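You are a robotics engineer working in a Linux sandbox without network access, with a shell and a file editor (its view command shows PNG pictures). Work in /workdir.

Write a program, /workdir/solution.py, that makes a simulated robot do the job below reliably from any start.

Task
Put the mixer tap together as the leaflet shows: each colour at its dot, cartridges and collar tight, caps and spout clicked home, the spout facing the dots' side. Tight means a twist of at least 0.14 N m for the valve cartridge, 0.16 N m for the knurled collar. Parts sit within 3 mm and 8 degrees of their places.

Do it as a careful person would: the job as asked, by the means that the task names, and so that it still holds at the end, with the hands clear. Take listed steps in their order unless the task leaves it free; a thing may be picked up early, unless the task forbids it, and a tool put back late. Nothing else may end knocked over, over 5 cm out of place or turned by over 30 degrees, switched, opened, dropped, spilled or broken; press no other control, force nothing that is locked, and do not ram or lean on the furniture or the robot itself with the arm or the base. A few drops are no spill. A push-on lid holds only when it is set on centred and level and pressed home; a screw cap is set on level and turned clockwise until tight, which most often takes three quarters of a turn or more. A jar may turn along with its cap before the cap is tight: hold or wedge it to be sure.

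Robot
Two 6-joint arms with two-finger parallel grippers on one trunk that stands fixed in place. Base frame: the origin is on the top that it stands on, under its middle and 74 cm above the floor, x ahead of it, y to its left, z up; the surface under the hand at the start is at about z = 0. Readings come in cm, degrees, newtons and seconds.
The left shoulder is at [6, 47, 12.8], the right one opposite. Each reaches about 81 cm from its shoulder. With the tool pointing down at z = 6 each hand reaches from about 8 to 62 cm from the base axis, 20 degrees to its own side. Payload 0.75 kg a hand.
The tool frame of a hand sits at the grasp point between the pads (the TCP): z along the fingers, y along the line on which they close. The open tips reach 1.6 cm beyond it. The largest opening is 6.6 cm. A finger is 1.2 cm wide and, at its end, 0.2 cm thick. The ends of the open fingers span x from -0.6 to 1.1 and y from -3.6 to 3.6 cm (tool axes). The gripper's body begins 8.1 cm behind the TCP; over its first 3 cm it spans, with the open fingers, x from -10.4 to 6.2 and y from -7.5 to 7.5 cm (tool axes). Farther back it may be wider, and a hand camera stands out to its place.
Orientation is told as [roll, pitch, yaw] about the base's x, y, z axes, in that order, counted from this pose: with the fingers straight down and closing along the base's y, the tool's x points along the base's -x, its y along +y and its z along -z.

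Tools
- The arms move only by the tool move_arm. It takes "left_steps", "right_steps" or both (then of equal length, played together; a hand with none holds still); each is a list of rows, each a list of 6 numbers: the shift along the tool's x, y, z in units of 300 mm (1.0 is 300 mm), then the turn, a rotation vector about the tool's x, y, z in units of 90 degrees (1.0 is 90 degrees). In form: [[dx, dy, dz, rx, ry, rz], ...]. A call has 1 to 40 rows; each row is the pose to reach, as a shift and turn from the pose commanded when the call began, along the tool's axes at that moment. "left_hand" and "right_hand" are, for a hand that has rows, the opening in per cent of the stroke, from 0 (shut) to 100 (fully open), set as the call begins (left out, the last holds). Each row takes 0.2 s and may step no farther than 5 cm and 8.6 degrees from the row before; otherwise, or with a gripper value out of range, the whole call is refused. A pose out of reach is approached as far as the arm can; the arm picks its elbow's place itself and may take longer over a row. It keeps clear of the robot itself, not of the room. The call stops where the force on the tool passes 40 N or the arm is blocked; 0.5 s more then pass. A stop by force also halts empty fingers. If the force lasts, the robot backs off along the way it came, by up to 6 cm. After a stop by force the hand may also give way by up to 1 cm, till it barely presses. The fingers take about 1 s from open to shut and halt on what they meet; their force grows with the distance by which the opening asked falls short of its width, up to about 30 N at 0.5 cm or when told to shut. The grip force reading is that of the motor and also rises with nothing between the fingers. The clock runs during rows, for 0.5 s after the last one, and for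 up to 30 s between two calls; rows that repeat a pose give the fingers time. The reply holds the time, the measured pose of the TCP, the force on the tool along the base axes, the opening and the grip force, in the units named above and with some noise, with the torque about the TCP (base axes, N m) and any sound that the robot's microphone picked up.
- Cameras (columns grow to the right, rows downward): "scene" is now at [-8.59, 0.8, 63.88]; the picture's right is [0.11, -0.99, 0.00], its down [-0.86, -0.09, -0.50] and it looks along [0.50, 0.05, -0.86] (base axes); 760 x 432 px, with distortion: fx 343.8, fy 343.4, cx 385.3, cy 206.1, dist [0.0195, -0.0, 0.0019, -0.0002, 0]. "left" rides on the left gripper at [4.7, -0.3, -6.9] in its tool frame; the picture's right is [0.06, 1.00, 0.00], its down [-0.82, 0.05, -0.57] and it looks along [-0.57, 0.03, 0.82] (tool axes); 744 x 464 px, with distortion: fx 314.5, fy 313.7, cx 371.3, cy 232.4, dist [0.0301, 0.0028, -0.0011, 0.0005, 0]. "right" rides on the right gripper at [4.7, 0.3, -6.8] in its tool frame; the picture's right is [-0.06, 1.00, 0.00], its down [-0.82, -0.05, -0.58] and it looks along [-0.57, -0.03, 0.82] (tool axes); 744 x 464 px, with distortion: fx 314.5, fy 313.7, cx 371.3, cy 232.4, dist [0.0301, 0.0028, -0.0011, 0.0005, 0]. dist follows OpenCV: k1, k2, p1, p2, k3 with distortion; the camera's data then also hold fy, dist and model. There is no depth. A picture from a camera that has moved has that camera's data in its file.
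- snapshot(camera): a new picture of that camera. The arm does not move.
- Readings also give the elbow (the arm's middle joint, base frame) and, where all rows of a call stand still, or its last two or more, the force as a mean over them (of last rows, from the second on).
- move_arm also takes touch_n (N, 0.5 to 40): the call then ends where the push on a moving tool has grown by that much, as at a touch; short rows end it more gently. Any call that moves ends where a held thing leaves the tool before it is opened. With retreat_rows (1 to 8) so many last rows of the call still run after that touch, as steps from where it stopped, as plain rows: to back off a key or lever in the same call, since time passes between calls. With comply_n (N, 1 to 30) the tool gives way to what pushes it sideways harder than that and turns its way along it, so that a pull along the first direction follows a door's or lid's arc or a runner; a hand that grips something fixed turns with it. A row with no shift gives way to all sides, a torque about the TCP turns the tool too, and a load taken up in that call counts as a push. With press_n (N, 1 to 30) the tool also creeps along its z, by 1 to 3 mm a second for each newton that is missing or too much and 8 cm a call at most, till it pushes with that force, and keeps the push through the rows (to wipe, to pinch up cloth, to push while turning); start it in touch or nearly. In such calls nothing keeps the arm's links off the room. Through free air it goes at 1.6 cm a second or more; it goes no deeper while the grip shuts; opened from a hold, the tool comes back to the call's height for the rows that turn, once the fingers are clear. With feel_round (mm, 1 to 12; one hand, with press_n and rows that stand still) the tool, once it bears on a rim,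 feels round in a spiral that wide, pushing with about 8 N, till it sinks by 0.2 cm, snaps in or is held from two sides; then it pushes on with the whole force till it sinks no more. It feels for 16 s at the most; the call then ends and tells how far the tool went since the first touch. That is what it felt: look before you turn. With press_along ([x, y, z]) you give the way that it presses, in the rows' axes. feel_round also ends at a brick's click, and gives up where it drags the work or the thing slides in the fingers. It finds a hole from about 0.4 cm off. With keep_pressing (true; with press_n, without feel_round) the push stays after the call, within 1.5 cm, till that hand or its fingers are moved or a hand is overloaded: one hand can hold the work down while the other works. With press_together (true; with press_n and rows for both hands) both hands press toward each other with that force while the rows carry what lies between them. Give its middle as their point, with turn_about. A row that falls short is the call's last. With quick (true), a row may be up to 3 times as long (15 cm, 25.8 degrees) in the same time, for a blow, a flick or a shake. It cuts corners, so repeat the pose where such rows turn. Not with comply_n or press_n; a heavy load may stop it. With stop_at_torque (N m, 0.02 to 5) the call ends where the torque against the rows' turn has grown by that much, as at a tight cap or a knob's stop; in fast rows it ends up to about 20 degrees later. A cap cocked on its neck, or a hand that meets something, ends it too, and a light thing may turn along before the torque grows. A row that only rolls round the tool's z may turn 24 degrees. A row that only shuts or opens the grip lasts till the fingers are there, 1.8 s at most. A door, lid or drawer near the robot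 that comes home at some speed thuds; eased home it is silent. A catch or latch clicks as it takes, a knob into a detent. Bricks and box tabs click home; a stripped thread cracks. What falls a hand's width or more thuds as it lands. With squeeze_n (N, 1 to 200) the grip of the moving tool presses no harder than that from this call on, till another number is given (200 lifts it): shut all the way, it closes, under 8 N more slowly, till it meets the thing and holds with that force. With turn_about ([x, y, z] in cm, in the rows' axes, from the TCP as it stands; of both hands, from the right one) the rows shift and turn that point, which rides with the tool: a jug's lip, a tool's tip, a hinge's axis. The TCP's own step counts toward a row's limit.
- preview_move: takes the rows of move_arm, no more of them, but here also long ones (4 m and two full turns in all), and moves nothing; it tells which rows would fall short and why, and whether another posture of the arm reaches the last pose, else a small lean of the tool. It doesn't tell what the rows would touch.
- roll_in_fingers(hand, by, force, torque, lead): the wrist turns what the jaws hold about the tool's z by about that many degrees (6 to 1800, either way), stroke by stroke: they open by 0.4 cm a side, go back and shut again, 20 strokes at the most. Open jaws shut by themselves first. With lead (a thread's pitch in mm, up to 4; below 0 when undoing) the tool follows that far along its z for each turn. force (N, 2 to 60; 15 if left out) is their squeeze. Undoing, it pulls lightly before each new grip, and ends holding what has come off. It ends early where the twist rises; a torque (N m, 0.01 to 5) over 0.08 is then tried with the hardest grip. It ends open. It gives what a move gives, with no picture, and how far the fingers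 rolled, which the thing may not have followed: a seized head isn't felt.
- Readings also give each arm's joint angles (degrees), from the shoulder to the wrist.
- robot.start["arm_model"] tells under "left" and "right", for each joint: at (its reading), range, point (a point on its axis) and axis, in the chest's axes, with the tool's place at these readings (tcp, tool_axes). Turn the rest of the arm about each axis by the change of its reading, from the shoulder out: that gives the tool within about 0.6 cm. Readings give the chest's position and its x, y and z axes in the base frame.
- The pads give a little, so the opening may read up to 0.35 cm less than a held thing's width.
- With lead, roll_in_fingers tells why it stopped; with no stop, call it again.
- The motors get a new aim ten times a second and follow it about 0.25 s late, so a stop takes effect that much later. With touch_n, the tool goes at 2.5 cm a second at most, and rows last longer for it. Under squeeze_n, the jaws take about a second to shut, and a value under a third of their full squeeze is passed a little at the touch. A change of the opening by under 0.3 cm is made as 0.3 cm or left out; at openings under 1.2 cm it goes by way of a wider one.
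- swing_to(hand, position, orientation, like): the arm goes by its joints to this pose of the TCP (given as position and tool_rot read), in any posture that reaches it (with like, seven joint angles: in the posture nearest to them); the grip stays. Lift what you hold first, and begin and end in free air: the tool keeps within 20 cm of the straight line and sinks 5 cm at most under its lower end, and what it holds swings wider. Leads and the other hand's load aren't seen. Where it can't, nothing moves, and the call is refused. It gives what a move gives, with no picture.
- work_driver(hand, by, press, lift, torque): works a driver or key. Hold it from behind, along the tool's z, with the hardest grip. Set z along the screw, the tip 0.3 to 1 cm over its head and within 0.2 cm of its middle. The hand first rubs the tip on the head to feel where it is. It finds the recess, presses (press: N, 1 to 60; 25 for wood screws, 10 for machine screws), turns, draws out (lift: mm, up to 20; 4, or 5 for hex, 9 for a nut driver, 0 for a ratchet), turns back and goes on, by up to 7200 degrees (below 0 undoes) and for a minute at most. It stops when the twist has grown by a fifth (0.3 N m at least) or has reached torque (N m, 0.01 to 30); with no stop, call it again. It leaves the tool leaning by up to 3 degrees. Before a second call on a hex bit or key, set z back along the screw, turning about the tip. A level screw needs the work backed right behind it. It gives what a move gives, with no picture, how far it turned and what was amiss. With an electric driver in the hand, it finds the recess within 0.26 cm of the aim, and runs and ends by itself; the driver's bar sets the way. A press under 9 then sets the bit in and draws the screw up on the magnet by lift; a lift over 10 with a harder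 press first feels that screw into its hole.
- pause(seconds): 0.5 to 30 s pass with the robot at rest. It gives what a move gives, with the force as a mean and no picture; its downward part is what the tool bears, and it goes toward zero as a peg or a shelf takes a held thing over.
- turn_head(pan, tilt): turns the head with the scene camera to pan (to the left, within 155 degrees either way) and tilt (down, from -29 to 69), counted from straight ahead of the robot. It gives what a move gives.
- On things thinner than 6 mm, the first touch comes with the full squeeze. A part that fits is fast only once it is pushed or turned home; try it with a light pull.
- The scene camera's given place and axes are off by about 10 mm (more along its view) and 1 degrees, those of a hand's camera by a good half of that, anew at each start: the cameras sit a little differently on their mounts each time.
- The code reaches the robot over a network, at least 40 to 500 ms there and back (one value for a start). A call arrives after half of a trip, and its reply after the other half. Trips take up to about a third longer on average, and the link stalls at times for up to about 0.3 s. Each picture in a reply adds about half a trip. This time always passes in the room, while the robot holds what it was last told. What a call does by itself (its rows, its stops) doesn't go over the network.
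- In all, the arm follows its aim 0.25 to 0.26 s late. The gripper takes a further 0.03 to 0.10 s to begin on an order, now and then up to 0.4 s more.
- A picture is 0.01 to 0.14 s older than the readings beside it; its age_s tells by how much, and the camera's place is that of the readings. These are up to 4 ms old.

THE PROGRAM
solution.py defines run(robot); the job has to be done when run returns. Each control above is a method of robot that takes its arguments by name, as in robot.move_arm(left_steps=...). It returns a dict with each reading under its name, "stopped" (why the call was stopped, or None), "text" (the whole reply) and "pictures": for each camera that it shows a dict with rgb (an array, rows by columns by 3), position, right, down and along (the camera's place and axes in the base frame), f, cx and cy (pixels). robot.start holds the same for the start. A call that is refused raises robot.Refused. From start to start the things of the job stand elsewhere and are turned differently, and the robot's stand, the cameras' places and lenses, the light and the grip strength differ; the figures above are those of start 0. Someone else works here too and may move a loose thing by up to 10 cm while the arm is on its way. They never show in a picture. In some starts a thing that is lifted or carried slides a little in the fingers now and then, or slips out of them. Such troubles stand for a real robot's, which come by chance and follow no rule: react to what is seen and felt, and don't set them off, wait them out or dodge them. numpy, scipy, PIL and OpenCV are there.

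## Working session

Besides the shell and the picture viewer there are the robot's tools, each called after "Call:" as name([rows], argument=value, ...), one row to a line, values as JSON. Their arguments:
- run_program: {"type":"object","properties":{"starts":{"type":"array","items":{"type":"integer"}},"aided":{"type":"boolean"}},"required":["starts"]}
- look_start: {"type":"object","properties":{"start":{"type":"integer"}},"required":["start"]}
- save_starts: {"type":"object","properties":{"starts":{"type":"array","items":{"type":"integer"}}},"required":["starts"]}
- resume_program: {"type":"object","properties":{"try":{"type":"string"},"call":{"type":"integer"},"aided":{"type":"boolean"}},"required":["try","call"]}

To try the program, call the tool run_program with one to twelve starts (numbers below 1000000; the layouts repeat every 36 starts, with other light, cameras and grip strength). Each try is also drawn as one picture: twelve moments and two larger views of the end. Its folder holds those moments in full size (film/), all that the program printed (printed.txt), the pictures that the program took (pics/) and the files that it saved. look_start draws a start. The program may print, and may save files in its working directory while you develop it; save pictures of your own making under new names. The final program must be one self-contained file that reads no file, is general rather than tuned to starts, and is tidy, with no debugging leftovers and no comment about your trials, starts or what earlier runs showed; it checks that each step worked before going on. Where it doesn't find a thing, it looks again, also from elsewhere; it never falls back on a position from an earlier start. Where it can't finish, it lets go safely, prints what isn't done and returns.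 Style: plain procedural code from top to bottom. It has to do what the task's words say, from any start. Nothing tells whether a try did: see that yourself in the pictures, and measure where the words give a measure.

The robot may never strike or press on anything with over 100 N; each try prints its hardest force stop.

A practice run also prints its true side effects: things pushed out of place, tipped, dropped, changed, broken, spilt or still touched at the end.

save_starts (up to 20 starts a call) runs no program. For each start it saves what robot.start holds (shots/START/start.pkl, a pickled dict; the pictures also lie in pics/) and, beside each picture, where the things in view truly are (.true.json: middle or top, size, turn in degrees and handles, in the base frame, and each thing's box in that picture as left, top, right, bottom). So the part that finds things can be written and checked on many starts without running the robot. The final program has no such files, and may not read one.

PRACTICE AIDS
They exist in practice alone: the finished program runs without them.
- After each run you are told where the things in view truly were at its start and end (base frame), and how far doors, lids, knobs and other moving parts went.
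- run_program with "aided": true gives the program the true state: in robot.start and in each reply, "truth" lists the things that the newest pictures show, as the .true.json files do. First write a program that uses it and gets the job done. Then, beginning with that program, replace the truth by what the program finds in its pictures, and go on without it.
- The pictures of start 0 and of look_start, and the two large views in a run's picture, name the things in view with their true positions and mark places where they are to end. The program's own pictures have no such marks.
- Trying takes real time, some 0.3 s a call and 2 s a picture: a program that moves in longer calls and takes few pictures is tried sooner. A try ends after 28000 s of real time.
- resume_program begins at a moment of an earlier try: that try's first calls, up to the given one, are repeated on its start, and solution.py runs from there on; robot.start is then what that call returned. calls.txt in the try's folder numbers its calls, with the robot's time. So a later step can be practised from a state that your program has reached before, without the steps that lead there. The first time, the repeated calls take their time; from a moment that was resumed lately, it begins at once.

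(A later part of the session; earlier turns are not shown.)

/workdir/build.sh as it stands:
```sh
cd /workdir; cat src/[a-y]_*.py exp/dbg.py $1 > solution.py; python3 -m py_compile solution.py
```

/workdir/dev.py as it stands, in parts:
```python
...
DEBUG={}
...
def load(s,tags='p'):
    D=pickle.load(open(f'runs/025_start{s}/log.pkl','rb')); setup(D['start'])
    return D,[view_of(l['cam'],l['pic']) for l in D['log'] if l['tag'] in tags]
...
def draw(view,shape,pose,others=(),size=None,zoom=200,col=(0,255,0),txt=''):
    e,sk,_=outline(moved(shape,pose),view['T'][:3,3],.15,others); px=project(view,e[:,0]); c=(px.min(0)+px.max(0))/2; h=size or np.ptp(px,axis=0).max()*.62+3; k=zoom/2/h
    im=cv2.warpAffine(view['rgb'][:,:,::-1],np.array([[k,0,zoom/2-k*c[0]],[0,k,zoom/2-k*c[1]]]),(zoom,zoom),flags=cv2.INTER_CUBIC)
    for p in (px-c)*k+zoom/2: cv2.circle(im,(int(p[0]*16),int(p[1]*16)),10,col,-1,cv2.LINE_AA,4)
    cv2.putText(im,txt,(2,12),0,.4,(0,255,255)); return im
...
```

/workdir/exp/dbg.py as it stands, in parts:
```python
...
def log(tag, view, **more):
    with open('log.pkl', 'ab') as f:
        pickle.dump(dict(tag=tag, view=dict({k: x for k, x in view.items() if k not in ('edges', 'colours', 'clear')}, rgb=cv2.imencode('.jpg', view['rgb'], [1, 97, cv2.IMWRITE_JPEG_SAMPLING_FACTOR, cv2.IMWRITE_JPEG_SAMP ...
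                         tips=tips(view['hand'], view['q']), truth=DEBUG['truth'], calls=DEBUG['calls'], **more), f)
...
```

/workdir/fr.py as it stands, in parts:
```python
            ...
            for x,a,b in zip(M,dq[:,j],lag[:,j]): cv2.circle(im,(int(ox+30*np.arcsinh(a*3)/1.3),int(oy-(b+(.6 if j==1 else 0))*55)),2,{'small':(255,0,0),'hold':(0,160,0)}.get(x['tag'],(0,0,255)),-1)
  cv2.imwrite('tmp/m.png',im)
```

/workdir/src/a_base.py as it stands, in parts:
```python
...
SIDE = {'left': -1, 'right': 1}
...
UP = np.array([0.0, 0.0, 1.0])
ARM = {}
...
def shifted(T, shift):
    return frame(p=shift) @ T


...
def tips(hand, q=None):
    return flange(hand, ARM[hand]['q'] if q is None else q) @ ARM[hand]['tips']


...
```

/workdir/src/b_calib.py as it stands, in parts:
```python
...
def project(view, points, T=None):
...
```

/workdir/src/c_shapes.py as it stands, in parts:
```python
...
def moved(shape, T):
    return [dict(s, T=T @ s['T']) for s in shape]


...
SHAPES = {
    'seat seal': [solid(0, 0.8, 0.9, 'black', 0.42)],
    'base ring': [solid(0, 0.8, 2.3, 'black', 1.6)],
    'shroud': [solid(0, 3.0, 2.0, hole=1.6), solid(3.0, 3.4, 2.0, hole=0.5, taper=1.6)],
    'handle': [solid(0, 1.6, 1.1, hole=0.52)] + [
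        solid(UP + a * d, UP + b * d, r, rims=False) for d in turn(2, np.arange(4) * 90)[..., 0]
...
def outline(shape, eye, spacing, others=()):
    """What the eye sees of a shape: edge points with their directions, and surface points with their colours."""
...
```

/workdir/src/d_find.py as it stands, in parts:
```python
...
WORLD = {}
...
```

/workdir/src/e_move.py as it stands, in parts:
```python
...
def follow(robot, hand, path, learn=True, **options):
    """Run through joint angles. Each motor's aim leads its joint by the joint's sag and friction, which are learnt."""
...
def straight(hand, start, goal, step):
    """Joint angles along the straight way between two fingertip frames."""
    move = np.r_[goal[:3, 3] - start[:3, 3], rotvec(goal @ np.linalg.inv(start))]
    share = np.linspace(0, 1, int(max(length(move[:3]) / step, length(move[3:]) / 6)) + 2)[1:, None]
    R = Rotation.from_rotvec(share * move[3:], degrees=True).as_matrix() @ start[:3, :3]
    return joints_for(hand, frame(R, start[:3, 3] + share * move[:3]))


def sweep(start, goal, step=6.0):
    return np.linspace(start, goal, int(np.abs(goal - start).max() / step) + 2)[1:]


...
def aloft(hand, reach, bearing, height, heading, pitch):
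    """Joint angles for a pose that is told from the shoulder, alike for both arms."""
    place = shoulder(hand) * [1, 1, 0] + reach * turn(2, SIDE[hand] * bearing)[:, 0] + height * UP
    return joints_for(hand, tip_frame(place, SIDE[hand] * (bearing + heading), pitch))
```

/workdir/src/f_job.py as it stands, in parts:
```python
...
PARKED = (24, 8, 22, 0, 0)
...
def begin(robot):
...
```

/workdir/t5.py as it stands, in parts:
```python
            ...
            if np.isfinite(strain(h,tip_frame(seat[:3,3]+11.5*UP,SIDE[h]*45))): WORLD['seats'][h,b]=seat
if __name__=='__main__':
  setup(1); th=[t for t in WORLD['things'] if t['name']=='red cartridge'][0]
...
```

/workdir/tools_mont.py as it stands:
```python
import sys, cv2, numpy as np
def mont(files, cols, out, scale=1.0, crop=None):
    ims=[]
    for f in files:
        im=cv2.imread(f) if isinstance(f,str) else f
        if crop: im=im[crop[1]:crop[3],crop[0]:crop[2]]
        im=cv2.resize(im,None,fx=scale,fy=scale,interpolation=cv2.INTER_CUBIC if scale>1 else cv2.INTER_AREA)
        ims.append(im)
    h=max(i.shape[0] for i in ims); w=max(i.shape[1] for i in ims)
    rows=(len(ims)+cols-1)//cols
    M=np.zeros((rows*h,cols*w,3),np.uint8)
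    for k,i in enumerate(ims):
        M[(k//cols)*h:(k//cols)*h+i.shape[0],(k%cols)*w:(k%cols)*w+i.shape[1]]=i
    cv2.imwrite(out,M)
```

View /workdir/runs/033_start0/film.png

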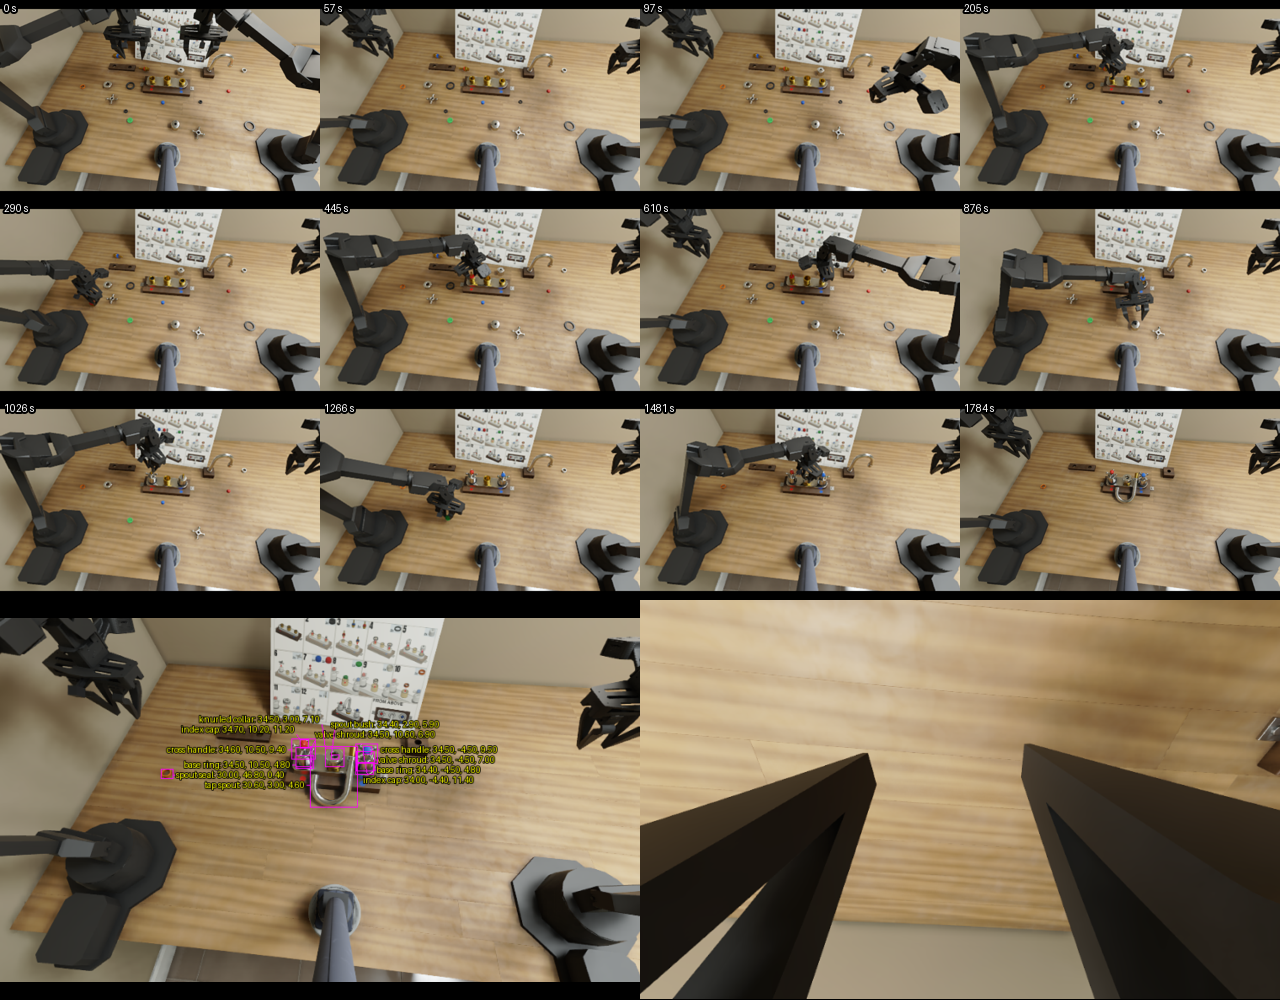

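```bash
cd /workdir; grep -v "route\|  at \|shut" runs/033_start0/notes.txt | cut -c1-200 | awk '/locate/{l=l" L"$0;next}1' | sed 's/  */ /g' | head -230 | cut -c1-170
```

```text
seat left red [ 0.03 0.01 -0.1 ] 0.70
seat left middle [ 0. 0.04 -0.15] 0.68
seat right blue [-0.09 0.03 0.23] 0.72
== step 0 calls 72 cpu 51
seat seal red left [18.32 21.04] cost 0.0 head -60 pitch 0 
 in hand [ 0.1 0.01 -0. ] 0.50 w 1.65
 in hand [ 0. 0.03 -0. ] 0.40 w 1.65
 down 7.30 [ 0.01 -0.04 0.03] [ 0.5 -0.8 1.9] 
 down 6.70 [-0.01 0.09 0.02] [ 0. -1.1 1.5] 
 down [0.05 0.03 0.14] [-1. 0.8 8.7] 
 placed [34.5, 10.5, 4.8] tilt 0 yaw -171.0
== step 1 calls 95 cpu 52
seat seal blue right [ 26.74 -14.54] cost 0.0 head 60 pitch 0 
 in hand [-0.01 0.01 0. ] 0.56 w 1.73
 in hand [ 0.01 -0.01 -0. ] 0.55 w 1.73
 down 7.30 [0.26 0.1 0.01] [0.1 0.6 2.1] 
 down 6.70 [0.03 0.02 0. ] [3.5 4.5 0.3] 
 down [ 0.01 0.03 -0.01] [ 0.2 -0.2 1. ] 
 placed [34.5, -4.5, 4.8] tilt 0 yaw -176.0
== step 2 calls 117 cpu 53
red cartridge red left [44.38 13.58] cost 7.6 head -93 pitch -45 ('relay', array([20.4, 37.6, 0. ]))
 in hand [ 0. 0.01 -0. ] 0.67 w 2.58
 in hand [ 0. -0.02 0. ] 0.69 w 2.58
red cartridge red left [20.4 37.6] cost 0.4 head -30 pitch 10 
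 in hand [0.04 0.01 0.01] 0.62 w 2.6
 in hand [-0.01 0.01 -0. ] 0.59 w 2.6
 down 7.30 [ 0.08 0.01 -0.14] [ 5.1 -4.9 0.7] 
 down 6.70 [ 0.03 -0. -0.04] [-2. 1.9 0.6] 
 down 5.75 [-0. 0.03 0.54] [ 1.6 -0.9 13.3] 
 placed [34.5, 10.5, 8.6] tilt 0 yaw -49.0
 screwed 1110 [0.09 0.04 0.06 0.06 0.01 0. 0. 0.06 0.08 0.07 0.11 0. 0.08 0.07 0.02 0.06 0.04 0.02 0.1 0.05 0.05 0.08 0.06 0.03 0.1 0.08 0.06 0.1 0.09 0.09 0.1 0.04 0.02 
 placed [34.5, 10.5, 8.1] tilt 0 yaw -49.0
== step 3 calls 251 cpu 56
blue cartridge blue left [53.39 36.28] cost 14.2 head -100 pitch 5 ('relay', array([16.55, 16.11, 1.35]))
 in hand [ 0.07 -0.01 0.01] 0.42 w 2.6
 in hand [0.03 0.03 0. ] 0.39 w 2.6
blue cartridge blue left [16.55 16.11] cost 6.5 head -60 pitch 35 ('relay', array([ 22.8, -22.4, 0. ]))
 in hand [0.14 0. 0.1 ] 0.51 w 2.58
 in hand [-0.29 -0.03 0.42] 0.60 w 2.58
blue cartridge blue right [ 22.8 -22.4] cost 0.0 head 60 pitch 0 
 in hand [-0.09 0. -0. ] 0.49 w 2.6
 in hand [0.1 0.01 0. ] 0.42 w 2.6
 down 7.30 [0.1 0.15 0.01] [-5.4 -6.4 -0.5] 
 down 6.70 [ 0.12 0.05 -0.25] [ 5.8 7.8 -0.2] 
 down 5.75 [ 0.03 -0.04 0.03] [0.8 3. 1.2] 
 placed [34.5, -4.5, 8.6] tilt 0 yaw 26.0
 screwed 570 [ 0.04 0. 0.03 0.03 0.02 0.03 0.08 0.05 -0.01 0.02 0.04 0.07 0.11 0.05 0.09 0.06 0.12 0.05 0.68]
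 placed [34.5, -4.5, 8.4] tilt 0 yaw -147.0
== step 4 calls 366 cpu 62
base ring red left [33.12 22.04] cost 0.0 head -45 pitch 0 
 in hand [-0.09 -0.04 -0. ] 0.32 w 4.4
 in hand [0.17 0.06 0. ] 0.35 w 4.4
 down 11.90 [-0.08 -0.03 -0.05] [ 2.1 -1.5 1.7] 
 down 11.30 [-0.05 0.01 -0.04] [ 0.6 -0.3 2.6] 
 down 9.80 [-0.02 -0.04 0.02] [ 0.8 -0.6 1.9] 
 down 8.50 [ 0.14 0.08 -0.03] [ 0.5 -0.1 3.1] 
 down 7.20 [-0.02 -0.05 -0.03] [-0.1 0.8 1.7] 
 down 5.90 [0.03 0.02 0.05] [1.2 0.1 2.5] 
 down 4.60 [-0.05 -0.05 0.05] [1.1 0.4 2. ] 
 placed [34.5, 10.4, 4.8] tilt 0 yaw 90.0
== step 5 calls 392 cpu 63
base ring blue right [ 16.82 -35.57] cost 1.4 head 45 pitch 10 
 FAILED [ 17.46 -35.06 5.18] 
 found again [ 3.23 -6.77 0. ]
base ring blue right [ 20.06 -42.34] cost 4.9 head -0 pitch 20 ('relay', array([ 25.2, -27.2, 0. ]))
 in hand [-0.04 0. -0.02] 0.53 w 4.45
 in hand [ 0.01 -0.01 0. ] 0.60 w 4.45
base ring blue right [ 25.2 -27.2] cost 0.0 head 45 pitch 0 
 in hand [0.02 0.02 0. ] 0.44 w 4.45
 in hand [ 0.02 -0.07 0. ] 0.41 w 4.45
 down 11.90 [ 0.06 -0.03 -0.42] [6.6 8.2 1.2] 
 down 11.30 [-0.02 0.11 -0.06] [5.1 8.1 1. ] 
 down 9.80 [-0.01 0.03 0.01] [4.9 8. 0.6] 
 down 8.50 [ 0.11 -0.05 0.29] [1.6 1.3 2. ] 
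 down 7.20 [0.09 0.01 0.37] [1.1 1.9 1.5] 
 down 5.90 [0.09 0.03 0.4 ] [-0.2 -0.1 2.5] 
 down 4.60 [ 0.14 -0.01 0.34] [1.1 0.8 2.1] 
 placed [34.4, -4.5, 4.8] tilt 0 yaw -30.0
== step 6 calls 448 cpu 66
shroud red left [13.2 -2.76] cost 5.2 head 15 pitch 30 ('relay', array([22.8, 40. , 0. ]))
 in hand [0.01 0. 0.01] 0.54 w 3.88
 in hand [-0.04 -0.05 -0.02] 0.51 w 3.88
shroud red left [22.8 40. ] cost 0.0 head -30 pitch 0 
 in hand [ 0.13 -0. -0. ] 0.50 w 3.75
 in hand [-0.03 -0.01 -0. ] 0.47 w 3.75
 down 11.90 [ 0.12 0.14 -0.35] [ 4.1 -6.5 2.2] 
 down 11.30 [-0.04 0.03 -0.12] [ 4.7 -4.9 0.6] 
 down 9.30 [0.08 0.03 0.22] [0.5 0.2 1.4] 
 down 8.00 [-0.08 -0.12 0.22] [ 2. -1.1 2.4] 
 down 6.70 [ 0.01 -0.06 0.13] [-0.8 0.7 1.5] 
 down 5.40 [ 0.04 -0.02 0.23] [ 0.6 -0.7 1.8] 
 placed [34.4, 10.5, 6.9] tilt 0 yaw 30.0
== step 7 calls 492 cpu 69
shroud blue right [44.14 -4.02] cost 0.4 head 45 pitch -10 
 in hand [-0.07 -0.03 0.01] 0.47 w 3.88
 in hand [ 0.03 0.08 -0.01] 0.35 w 3.88
 down 11.90 [-0.02 -0.04 -0.01] [1.7 1.4 0.7] 
 down 11.30 [ 0.01 -0.03 0.24] [2.2 3.1 2.2] 
 down 9.30 [0.07 0.02 0.35] [ 0.2 -0.3 1.6] 
 down 8.00 [0.08 0.11 0.45] [-0.3 2. 1.8] 
 down 6.70 [0.08 0.03 0.42] [ 0.2 -1.7 1.2] 
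 down 5.40 [0.11 0.13 0.52] [0.1 1. 1. ] 
 placed [34.5, -4.4, 7.0] tilt 0 yaw -104.0
== step 8 calls 516 cpu 70
handle red left [23.94 29.16] cost 0.0 head -43 pitch 0 
 in hand [ 0.09 0.07 -0. ] 0.38 w 2.38
 in hand [-0.07 -0.12 -0. ] 0.33 w 2.35
 down 11.90 [-0.07 -0.13 0.07] [ 3.5 -5.3 1.9] 
 down 11.30 [-0.23 -0.21 -0.17] [-1.1 1.2 0.9] 
 down 10.05 [-0.03 -0.01 0.04] [-0.3 0.4 2.9] 
 down 8.75 [ 0.02 -0.01 0.07] [-0.2 0.3 3.5] 
 placed [34.6, 10.5, 9.4] tilt 0 yaw 90.0
== step 9 calls 538 cpu 71
handle blue right [ 11.02 -12.94] cost 5.6 head -11 pitch 20 ('relay', array([ 22.8, -34.4, 0. ]))
 in hand [-0.02 -0.01 -0.01] 0.46 w 5.65
 in hand [0.04 0.01 0.02] 0.37 w 5.65
handle blue right [ 22.8 -34.4] cost 0.0 head 45 pitch 0 
 in hand [ 0.01 0.08 -0. ] 0.32 w 2.38
 in hand [ 0.01 -0.12 0. ] 0.32 w 2.35
 down 11.90 [-0.19 0.08 0.28] [2.6 4.6 2.6] 
 down 11.30 [ 0.37 -0.19 -0.08] [3.9 6.6 1.7] 
 down 10.05 [ 0.11 -0.04 0.3 ] [2.8 5.2 1.6] 
 down 8.75 [ 0.13 -0.04 0.1 ] [1. 2.8 3.7] 
 placed [34.5, -4.5, 9.5] tilt 0 yaw -179.0
== step 10 calls 578 cpu 73
red cap red right [ 34.44 -29.06] cost 4.7 head 45 pitch -20 ('relay', array([20.4, 11.2, 0. ]))
 in hand [-0.12 0. 0.05] 0.53 w 1.7
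 in hand [-0. 0. -0.] 0.48 w 1.7
red cap red left [20.4 11.2] cost 0.0 head -60 pitch 0 
 in hand [ 0.12 0.04 -0. ] 0.53 w 1.68
 in hand [-0. -0. -0.] 0.45 w 1.68
 down 11.90 [-0. -0.08 0.06] [ 0.5 -0.3 2.5] 
 down 11.30 [ 0.02 -0.11 -0.11] [0. 0.5 1.8] 
 press 0.3 [-0.01 0.01 -0.08] [ 1.3 -1.4 7.9] [0.21 0.18 0. ] [ 0.08 0.53 0.7 -0.29 -0.67 0.1 ] [53.11 24.04 75.7 -2.9 80.71 9.19]
 press 0.6 [ 0.05 -0.08 -0.23] [ 1.7 -2.5 11.7] [0.23 0.2 0.03] [ 0.05 0.6 0.87 -0.24 -0.62 0.13] [53.14 24.07 75.94 -2.96 80.14 9.15]
 press 0.9 [ 0.09 -0.1 -0.34] [ 1.9 -1.9 13.5] [ 0.31 0.18 -0.01] [-0.09 0.79 0.94 0.35 -0.6 -0.3 ] [53.13 24. 76.27 -3.01 79.6 9.59]
 press 1.2 [ 0.12 -0.1 -0.36] [ 1.6 -2. 14.5] [0.28 0.09 0.02] [-0.01 1.2 0.83 0.22 -0.47 -0.52] [53.04 23.7 76.79 -2.88 78.96 9.6 ]
 press 1.5 [ 0.19 -0.04 -0.55] [ 2.4 -1. 14.8] [0.32 0.16 0.02] [ 0.25 1.44 0.69 0.15 -0.34 -0.2 ] [52.91 23.59 77.31 -2.81 78.32 9.29]
 press 1.8 [ 0.24 -0.07 -0.68] [ 0. 0.3 15.3] [0.23 0.27 0.05] [ 0.16 1.61 0.73 -0.1 -0.28 -0.07] [52.99 23.54 77.65 -3.06 77.75 9.15]
 press 2.1 [ 0.24 -0.08 -0.72] [-0.3 1.7 18. ] [0.3 0.18 0.02] [ 0.25 1.73 1.05 0.2 -0.69 0.17] [52.9 23.55 77.71 -2.86 77.66 9.12]
 press 2.4 [ 0.27 -0.08 -0.76] [-3.4 3.3 20.8] [0.21 0.31 0.02] [ 0.26 1.9 1.29 -0.28 -1. 0.17] [52.89 23.52 77.83 -2.88 77.46 9.12]
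 press 2.7 [ 0.28 -0.1 -0.86] [-2.9 3.5 23.8] [ 0.26 0.3 -0.01] [ 0.25 2.03 1.48 -0.26 -1.21 0.14] [52.9 23.54 78. -2.89 77.17 9.15]
 press 3.0 [ 0.33 -0.15 -1.2 ] [-0.4 -0.5 24.4] [0.34 0.31 0. ] [ 0.19 2.02 1.39 -0.12 -0.96 -0.09] [52.95 23.69 78.44 -3.04 76.42 9.37]
 placed [34.8, 10.2, 11.2] tilt 40 yaw 55.0
== step 11 calls 631 cpu 76
blue cap blue right [24.62 3.84] cost 0.3 head 165 pitch 0 
 in hand [ 0.1 -0.01 -0. ] 0.51 w 1.7
 in hand [ 0.01 0.01 -0. ] 0.50 w 1.7
 down 11.90 [ 0. -0.07 0.23] [1.6 1.8 2.4] 
 down 11.30 [-0.11 0.14 0.21] [1. 1.2 2.8] 
 press 0.3 [ 0.04 0.03 -0.22] [1.3 0.5 2.3] [-0.18 0. 0.02] [ 0.1 0.54 0.67 0.19 -0.45 0.4 ] [56.06 33.29 59.71 0.6 86.38 10.42]
 press 0.6 [ 0.01 0.06 -0.5 ] [ 1.7 3.4 -0.3] [ 0.04 -0.11 -0.03] [ 0.09 -0.65 0.52 0.11 -0.28 -0. ] [56.07 33.23 60.36 0.67 85.68 10.82]
 press 0.9 [ 0.02 0.06 -0.53] [-4. -4.1 7.5] [ 0.04 0.02 -0.04] [ 0. 0.73 0.91 -0.12 -0.69 -0.35] [56.16 33.2 60.45 0.46 85.55 10.42]
 press 1.2 [ 0.02 0.07 -0.55] [ 0.5 1.4 15.3] [-0.3 0.09 -0.05] [-0.12 0.98 1.01 0.23 -0.81 -0.27] [56.09 33.01 60.83 0.63 85.13 10.34]
 press 1.5 [ 0.01 0.08 -0.53] [ 0.1 0. 16.6] [-0.32 0.08 0.02] [-0.12 1.41 0.87 0.21 -0.69 0.24] [56.09 32.64 61.43 0.65 84.49 10.53]
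 press 1.8 [ 0.01 0.09 -0.54] [-5.7 -7.3 14.6] [-0.02 0.06 -0.01] [-0.13 1.54 1.2 -0.29 -1.06 -0.39] [56.11 32.58 61.55 0.63 84.33 10.44]
 press 2.1 [ 0.07 0.12 -0.71] [-1.6 -1.7 18. ] [-0.25 0.15 -0.05] [-0.11 1.65 1.29 -0.26 -1.06 -0.27] [56.09 32.55 61.91 0.6 83.8 10.32]
 press 2.4 [ 0.16 0.22 -1.08] [ 0.3 -0.4 16.7] [-0.19 0.17 0. ] [-0.12 1.69 1.08 -0.17 -0.49 -0.07] [56.09 32.59 62.55 0.51 82.72 10.82]
 press 2.7 [ 0.15 0.24 -1.41] [ 1.2 0.7 18.8] [-0.34 0.07 -0.09] [-0.05 1.62 1.14 0.11 -0.55 -0.18] [56.02 32.75 62.92 0.75 82.27 10.22]
 press 3.0 [ 0.16 0.24 -1.41] [-0.4 -1.1 18.2] [-0.32 0.14 0.01] [ 0.06 1.75 1.49 -0.17 -0.96 0.02] [56.1 32.71 62.99 0.51 82.17 10.73]
 placed [34.0, -4.3, 11.3] tilt 49 yaw -178.0
== step 12 calls 663 cpu 78
strainer middle left [13.96 18.06] cost 0.5 head -15 pitch 10 
 in hand [0.04 0.01 0.01] 0.65 w 2.45
 in hand [-0. 0. 0.] 0.76 w 2.45
 down 8.30 [-0.08 -0.11 0.56] [-0.8 1.5 1.4] 
 down 7.70 [-0.02 -0.09 -0.19] [ 7.1 -11.1 3.4] 
 down [-0.01 -0.09 0.34] [ 6.3 -11.8 5.9] 
 placed [34.5, 3.1, 4.8] tilt 0 yaw -139.0
== step 13 calls 684 cpu 79
bush middle right [ 48.78 -39.1 ] cost 4.4 head 15 pitch 0 ('relay', array([22.8, 4. , 0. ]))
 in hand [-0.04 -0.01 0. ] 0.74 w 2.48
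 in hand [ 0.02 0. -0. ] 0.71 w 2.48
bush middle left [22.8 4. ] cost 0.0 head -75 pitch 0 
 in hand [0.16 0.01 0. ] 0.64 w 2.45
 in hand [-0.01 -0.01 0. ] 0.58 w 2.45
 down 8.30 [-0.08 -0.01 0.08] [ 4.9 -6.9 1. ] 
 down 7.70 [ 0.01 -0.02 0.04] [ 0.6 -0.7 1.9] 
 down 6.65 [-0.01 0.06 0.27] [ 0.6 -3. 12.7] 
 placed [34.4, 2.9, 5.9] tilt 0 yaw -90.0
== step 14 calls 728 cpu 81
spout seal middle left [30.01 46.8 ] cost 0.0 head -0 pitch 0 
 in hand [-0.03 0.05 -0. ] 0.54 w 2.27
 in hand [0.47 0.07 0. ] 0.10 w 2.25
 down 8.30 [-0.08 0.08 -0.08] [-2.3 3.3 -0.2] 
 down 7.70 [ 0.07 -0.1 0.02] [ 4.3 -7.9 1. ] 
 down [ 0.14 -0.07 0.26] [ 1.2 -1.2 2.7] 
 placed [30.0, 46.8, 0.4] tilt 0 yaw -40.0
== step 15 calls 749 cpu 84
collar middle left [31.98 33.7 ] cost 0.0 head -30 pitch 0 
 in hand [ 0.03 0. -0. ] 0.54 w 4.22
 in hand [-0.01 0.01 0. ] 0.44 w 4.22
 down 8.30 [-0.01 -0. -0.41] [ 6.8 -10. 0. ] 
 down 7.70 [-0.07 -0.01 -0.07] [ 7.2 -11.6 0.5] 
 down 6.75 [-0.04 0.08 0.09] [ 0.8 -0.7 2.4] 
 placed [34.5, 3.0, 7.6] tilt 0 yaw -123.0
 screwed 1080 [0.03 0.07 0.09 0.07 0.04 0.03 0.09 0.07 0.08 0.09 0.07 0.03 0.07 0.06 0.08 0.06 0.1 0.09 0.07 0.08 0.11 0.03 0.05 0.08 0.05 0.01 0.07 0.07 0.04 0.08 0.06 0
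 placed [34.5, 3.0, 7.1] tilt 0 yaw -114.0
== step 16 calls 861 cpu 85
spout middle right [ 45. -19.62] cost 2.6 head -75 pitch -35 
 in hand [-0.06 -0.3 0.04] 0.06 w 1.65
 in hand [-0.01 -0.46 0. ] 0.09 w 1.45
 collar [-0.63 -0.5 ] 0.21
 down 8.70 [-0.04 0.01 -0.47] [10.2 10.9 -1.1] 
 down 8.10 [ 0.11 -0.05 0.01] [ 8.7 9. -1.4] 
 down 6.90 [0.03 0.02 0.11] [ 9.1 10.7 -1.3] 
 down 5.60 [0. 0.02 0.26] [2.3 0.4 0.4] 
 placed unseen
swivel right 60 of 60 cost 0.9 head 60 pitch -35
 placed unseen
swivel right 60 of 60 cost 0.9 head 60 pitch -35
 placed unseen
swivel right 60 of 60 cost 0.9 head 60 pitch -35
 placed unseen
swivel right 58 of 58 cost 3.4 head 92 pitch -35
 placed unseen
swivel right 58 of 58 cost 3.4 head 92 pitch -35
 placed unseen
swivel right 58 of 58 cost 3.4 head 92 pitch -35
 placed unseen
swivel left 49 of 49 cost 3.4 head -139 pitch -35
 placed unseen
```

```bash
cd /workdir; cat > lg.py <<'E'
from dev import *
def logs(run):
    d=glob.glob(f'runs/{run}*')[0]; L=[]
    with open(d+'/log.pkl','rb') as f:
        while 1:
            try: L.append(pickle.load(f))
            except EOFError: break
    S=pickle.load(open(d+'/state0.pkl','rb')); ARM.clear(); ARM.update(S['arm']); WORLD.clear(); WORLD.update(S['world'])
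    return L
def V(l):
    v=dict(l['view']); v['rgb']=cv2.imdecode(v['rgb'],1); return v
def tile(l,zoom=240,size=None,outl=True):
    v=V(l); n=l.get('name') or l['boss']+' boss'; sh=SHAPES[n]; pose=l['pose'] if 'pose' in l else WORLD['seats'][v['hand'],l['boss']]
    if n=='spout': sh=sh+SHAPES['spigot']; im=v['rgb'][:,:,::-1].copy(); e=outline(moved(sh,pose),v['T'][:3,3],.15)[0]; [cv2.circle(im,(int(p[0]),int(p[1])),1,(0,255,0),-1) for p in project(v,e[:,0]).clip(-1e3,1e3)]; return cv2.resize(im[:,140:604],(zoom,zoom),interpolation=cv2.INTER_AREA)[::-1,::-1].copy()
    im=draw(v,sh,pose,size=size,zoom=zoom)[::-1,::-1].copy(); cv2.putText(im,'%s %d'%(l['tag'],l['calls']),(2,12),0,.4,(0,255,255)); return im
if __name__=='__main__':
    L=logs(sys.argv[1]); ims=[tile(l,size=None if l['tag']=='seat' else 75 if 'ring' not in l['name'] and 'handle' not in l['name'] and 'collar' not in l['name'] else 110) for l in L if eval(sys.argv[2],dict(n=l.get('name',''),t=l['tag'],c=l['calls']))]
    mont(ims[:int(sys.argv[3]) if len(sys.argv)>3 else 24],6,'tmp/m.png',1)
E
python3 lg.py 033_start0 "(n in ('spout seal','spout') and c<890) or ('cap' in n and t!='locate' and c>595)"
cat > exp/m15.py <<'E'

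def run(robot):
    begin(robot); rng=np.random.default_rng(0); R=[]
    global drive
    plain=drive
    def drive(robot,hand,aims,**o):
        q0,c0=ARM[hand]['q'].copy(),ARM[hand]['command'].copy(); ok=plain(robot,hand,aims,**o)
        R.append(dict(h=hand,q0=q0,c0=c0,aims=np.array(aims),q=ARM[hand]['q'].copy(),F=ARM[hand]['force'],M=ARM[hand]['torque'],tag=DEBUG.get('tag'),ok=ok)); return ok
    for hand in SIDE:
        for r,b in ((30,30),(38,40),(46,25),(50,50),(54,35),(42,55)):
            for rep in range(2):
                DEBUG['tag']='far'; follow(robot,hand,sweep(ARM[hand]['q'],aloft(hand,r-4*rng.random(),b+rng.normal()*6,23,0,0)) if r<52 else sweep(ARM[hand]['q'],aloft(hand,46,b,23,0,0)),learn=False)
                DEBUG['tag']='arrive'; follow(robot,hand,sweep(ARM[hand]['q'],aloft(hand,r,b,18 if r>52 else 21,0,0)),learn=False); T=tips(hand)
                for dz in np.cumsum([.6,.6,1.3,.4,.4,.3]):
                    DEBUG['tag']='down'; follow(robot,hand,straight(hand,tips(hand),shifted(T,-dz*UP),.35),learn=False)
                DEBUG['tag']='wait'; drive(robot,hand,[ARM[hand]['command']]*8)
        DEBUG['tag']='far'; follow(robot,hand,sweep(ARM[hand]['q'],aloft(hand,*PARKED)),learn=False)
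    pickle.dump(R,open('mov.pkl','wb'))
E
sh build.sh exp/m15.py
```

```text
(no output)
```

View /workdir/tmp/m.png

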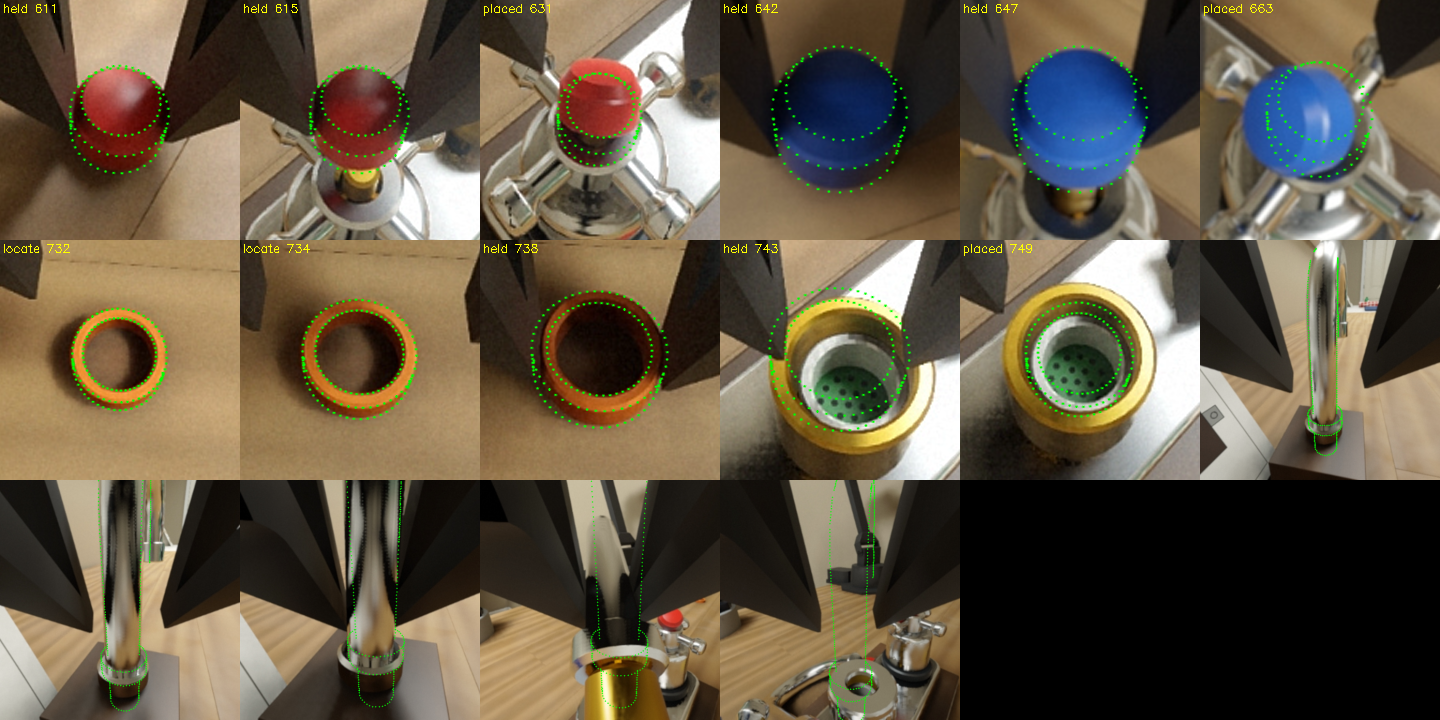

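Call:
run_program(starts=[0,1,2], aided=true)

```text
start 0: the program ran to its end; ended at 379 s after 220 calls; force stops 0; side effects: none; picture: runs/034_start0/film.png
truly, at the start (base frame, cm): seat seal middle [18.2, 21.3, 0.4], turned 157.0 degrees; base ring middle [32.9, 22.3, 0.4], turned 90.0 degrees; valve shroud middle [44.1, -3.7, 1.7], turned -103.0 degrees; cross handle middle [23.8, 29.4, 0.8], turned 92.0 degrees; seat seal middle [26.8, -14.3, 0.4], turned -156.0 degrees; base ring middle [16.7, -35.6, 0.4], turned -61.0 degrees; valve shroud middle [13.2, -2.5, 1.7], turned 75.0 degrees; cross handle middle [11.0, -12.7, 0.8], turned 168.0 degrees; flow strainer middle [13.9, 18.3, 0.4], turned -99.0 degrees; spout bush middle [48.9, -38.7, 0.7], turned -160.0 degrees; spout seal middle [29.9, 47.1, 0.4], turned -31.0 degrees; valve cartridge middle [44.5, 16.8, 1.4], turned 87.0 degrees; index cap middle [34.5, -28.8, 0.6], turned -41.0 degrees; valve cartridge middle [52.7, 33.7, 1.4], turned -101.0 degrees; index cap middle [24.6, 4.2, 0.6], turned -70.0 degrees; knurled collar middle [31.9, 33.9, 0.9], turned -108.0 degrees
truly, at the end (base frame, cm): seat seal middle [18.2, 21.3, 0.4], turned 157.0 degrees; base ring middle [32.9, 22.3, 0.4], turned 90.0 degrees; valve shroud middle [44.1, -3.7, 1.7], turned -103.0 degrees; cross handle middle [23.8, 29.4, 0.8], turned 92.0 degrees; seat seal middle [26.8, -14.3, 0.4], turned -156.0 degrees; base ring middle [16.7, -35.6, 0.4], turned -61.0 degrees; valve shroud middle [13.2, -2.5, 1.7], turned 75.0 degrees; cross handle middle [11.0, -12.7, 0.8], turned 168.0 degrees; flow strainer middle [13.9, 18.3, 0.4], turned -99.0 degrees; spout bush middle [48.9, -38.7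, 0.7], turned -160.0 degrees; spout seal middle [29.9, 47.1, 0.4], turned -31.0 degrees; valve cartridge middle [44.5, 16.8, 1.4], turned 87.0 degrees; index cap middle [34.5, -28.8, 0.6], turned -41.0 degrees; valve cartridge middle [52.7, 33.7, 1.4], turned -101.0 degrees; index cap middle [24.6, 4.2, 0.6], turned -70.0 degrees; knurled collar middle [31.9, 33.9, 0.9], turned -108.0 degrees

start 1: the program ran to its end; ended at 326 s after 220 calls; force stops 0; side effects: none; picture: runs/034_start1/film.png
truly, at the start (base frame, cm): seat seal middle [13.8, 26.6, 0.4], turned 27.0 degrees; base ring middle [26.1, 37.1, 0.4], turned 127.0 degrees; valve shroud middle [7.6, 10.5, 1.7], turned 115.0 degrees; cross handle middle [26.0, 29.2, 0.8], turned 90.0 degrees; seat seal middle [17.5, -23.0, 0.4], turned 62.0 degrees; base ring middle [17.2, -1.9, 0.4], turned 167.0 degrees; valve shroud middle [40.2, -17.2, 1.7], turned -117.0 degrees; cross handle middle [49.8, -29.3, 0.8], turned 85.0 degrees; flow strainer middle [38.0, 36.8, 0.4], turned 150.0 degrees; spout bush middle [39.8, -41.7, 0.7], turned 63.0 degrees; spout seal middle [33.2, 28.8, 0.4], turned -150.0 degrees; valve cartridge middle [39.9, 9.8, 1.4], turned 63.0 degrees; index cap middle [21.9, -12.0, 0.6], turned -13.0 degrees; valve cartridge middle [34.5, 18.4, 1.4], turned -78.0 degrees; index cap middle [17.1, 5.8, 0.6], turned 148.0 degrees; knurled collar middle [23.8, 16.8, 0.9], turned -22.0 degrees
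truly, at the end (base frame, cm): seat seal middle [13.8, 26.6, 0.4], turned 27.0 degrees; base ring middle [26.1, 37.1, 0.4], turned 127.0 degrees; valve shroud middle [7.6, 10.5, 1.7], turned 115.0 degrees; cross handle middle [26.0, 29.2, 0.8], turned 90.0 degrees; seat seal middle [17.5, -23.0, 0.4], turned 62.0 degrees; base ring middle [17.2, -1.9, 0.4], turned 167.0 degrees; valve shroud middle [40.2, -17.2, 1.7], turned -117.0 degrees; cross handle middle [49.8, -29.3, 0.8], turned 85.0 degrees; flow strainer middle [38.0, 36.8, 0.4], turned 150.0 degrees; spout bush middle [39.8, -41.7, 0.7], turned 63.0 degrees; spout seal middle [33.2, 28.8, 0.4], turned -150.0 degrees; valve cartridge middle [39.9, 9.8, 1.4], turned 63.0 degrees; index cap middle [21.9, -12.0, 0.6], turned -13.0 degrees; valve cartridge middle [34.5, 18.4, 1.4], turned -78.0 degrees; index cap middle [17.1, 5.8, 0.6], turned 148.0 degrees; knurled collar middle [23.8, 16.8, 0.9], turned -22.0 degrees

start 2: the program ran to its end; ended at 314 s after 220 calls; force stops 0; side effects: none; picture: runs/034_start2/film.png
truly, at the start (base frame, cm): seat seal middle [25.8, 6.0, 0.4], turned -113.0 degrees; base ring middle [21.3, 14.2, 0.4], turned -25.0 degrees; valve shroud middle [14.6, 32.4, 1.7], turned 8.0 degrees; cross handle middle [37.3, 48.8, 0.8], turned -95.0 degrees; seat seal middle [21.9, -1.6, 0.4], turned 43.0 degrees; base ring middle [11.8, 4.9, 0.4], turned -149.0 degrees; valve shroud middle [49.4, -7.3, 1.7], turned 20.0 degrees; cross handle middle [26.9, -15.8, 0.8], turned -41.0 degrees; flow strainer middle [20.0, 21.3, 0.4], turned -161.0 degrees; spout bush middle [26.4, -2.9, 0.7], turned 4.0 degrees; spout seal middle [38.3, 28.6, 0.4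], turned 12.0 degrees; valve cartridge middle [49.1, 28.8, 1.4], turned -107.0 degrees; index cap middle [14.2, -8.9, 0.6], turned 90.0 degrees; valve cartridge middle [55.0, 41.1, 1.4], turned 22.0 degrees; index cap middle [31.4, 22.0, 0.6], turned -12.0 degrees; knurled collar middle [24.3, 30.6, 0.9], turned 114.0 degrees
truly, at the end (base frame, cm): seat seal middle [25.8, 6.0, 0.4], turned -113.0 degrees; base ring middle [21.3, 14.2, 0.4], turned -25.0 degrees; valve shroud middle [14.6, 32.4, 1.7], turned 8.0 degrees; cross handle middle [37.3, 48.8, 0.8], turned -95.0 degrees; seat seal middle [21.9, -1.6, 0.4], turned 43.0 degrees; base ring middle [11.8, 4.9, 0.4], turned -149.0 degrees; valve shroud middle [49.4, -7.3, 1.7], turned 20.0 degrees; cross handle middle [26.9, -15.8, 0.8], turned -41.0 degrees; flow strainer middle [20.0, 21.3, 0.4], turned -161.0 degrees; spout bush middle [26.4, -2.9, 0.7], turned 4.0 degrees; spout seal middle [38.3, 28.6, 0.4], turned 12.0 degrees; valve cartridge middle [49.1, 28.8, 1.4], turned -107.0 degrees; index cap middle [14.2, -8.9, 0.6], turned 90.0 degrees; valve cartridge middle [55.0, 41.1, 1.4], turned 22.0 degrees; index cap middle [31.4, 22.0, 0.6], turned -12.0 degrees; knurled collar middle [24.3, 30.6, 0.9], turned 114.0 degrees
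```

```bash
cd /workdir; cat > t3.py <<'E'
from lg import *
ims=[]
for run in ('033_start0','033_start15'):
  L=[l for l in logs(run) if l.get('name')=='spout']
  for l in L[:4]:
    v=V(l); im=v['rgb'][:,:,::-1][::-1,::-1].copy(); ims.append(im[164:464,240:500])
mont(ims,4,'tmp/m.png',1.4)
E
python3 t3.py; grep -A14 "^spout middle" runs/033_start15/notes.txt | grep -v route | cut -c1-100 | head -14
```

```text
spout middle right [ 44.86 -19.38] cost 2.6 head -75 pitch -35 
  locate [-0.02  0.02  0.  ] 0.56
  locate [ 0.02 -0.05  0.  ] 0.51
  at [-0.1   0.22 -0.02]
  shut 1.71
  in hand [ 0.09 -0.01 -0.06] 0.11 w 1.71
  in hand [-0.03  0.04  0.02] 0.36 w 1.71
  collar [-0.13  0.35] 0.35
  down 8.70 [-0.41  0.01 -0.83] [1.9 1.9 0.4] 
  down 8.10 [ 0.05 -0.16 -0.68] [11.5 12.1 -1.4] 
  down 6.90 [0.07 0.01 0.11] [11.1 12.  -0.3] 
  down 5.60 [0.08 0.11 0.74] [ 5.9  6.1 -0.2] 
```

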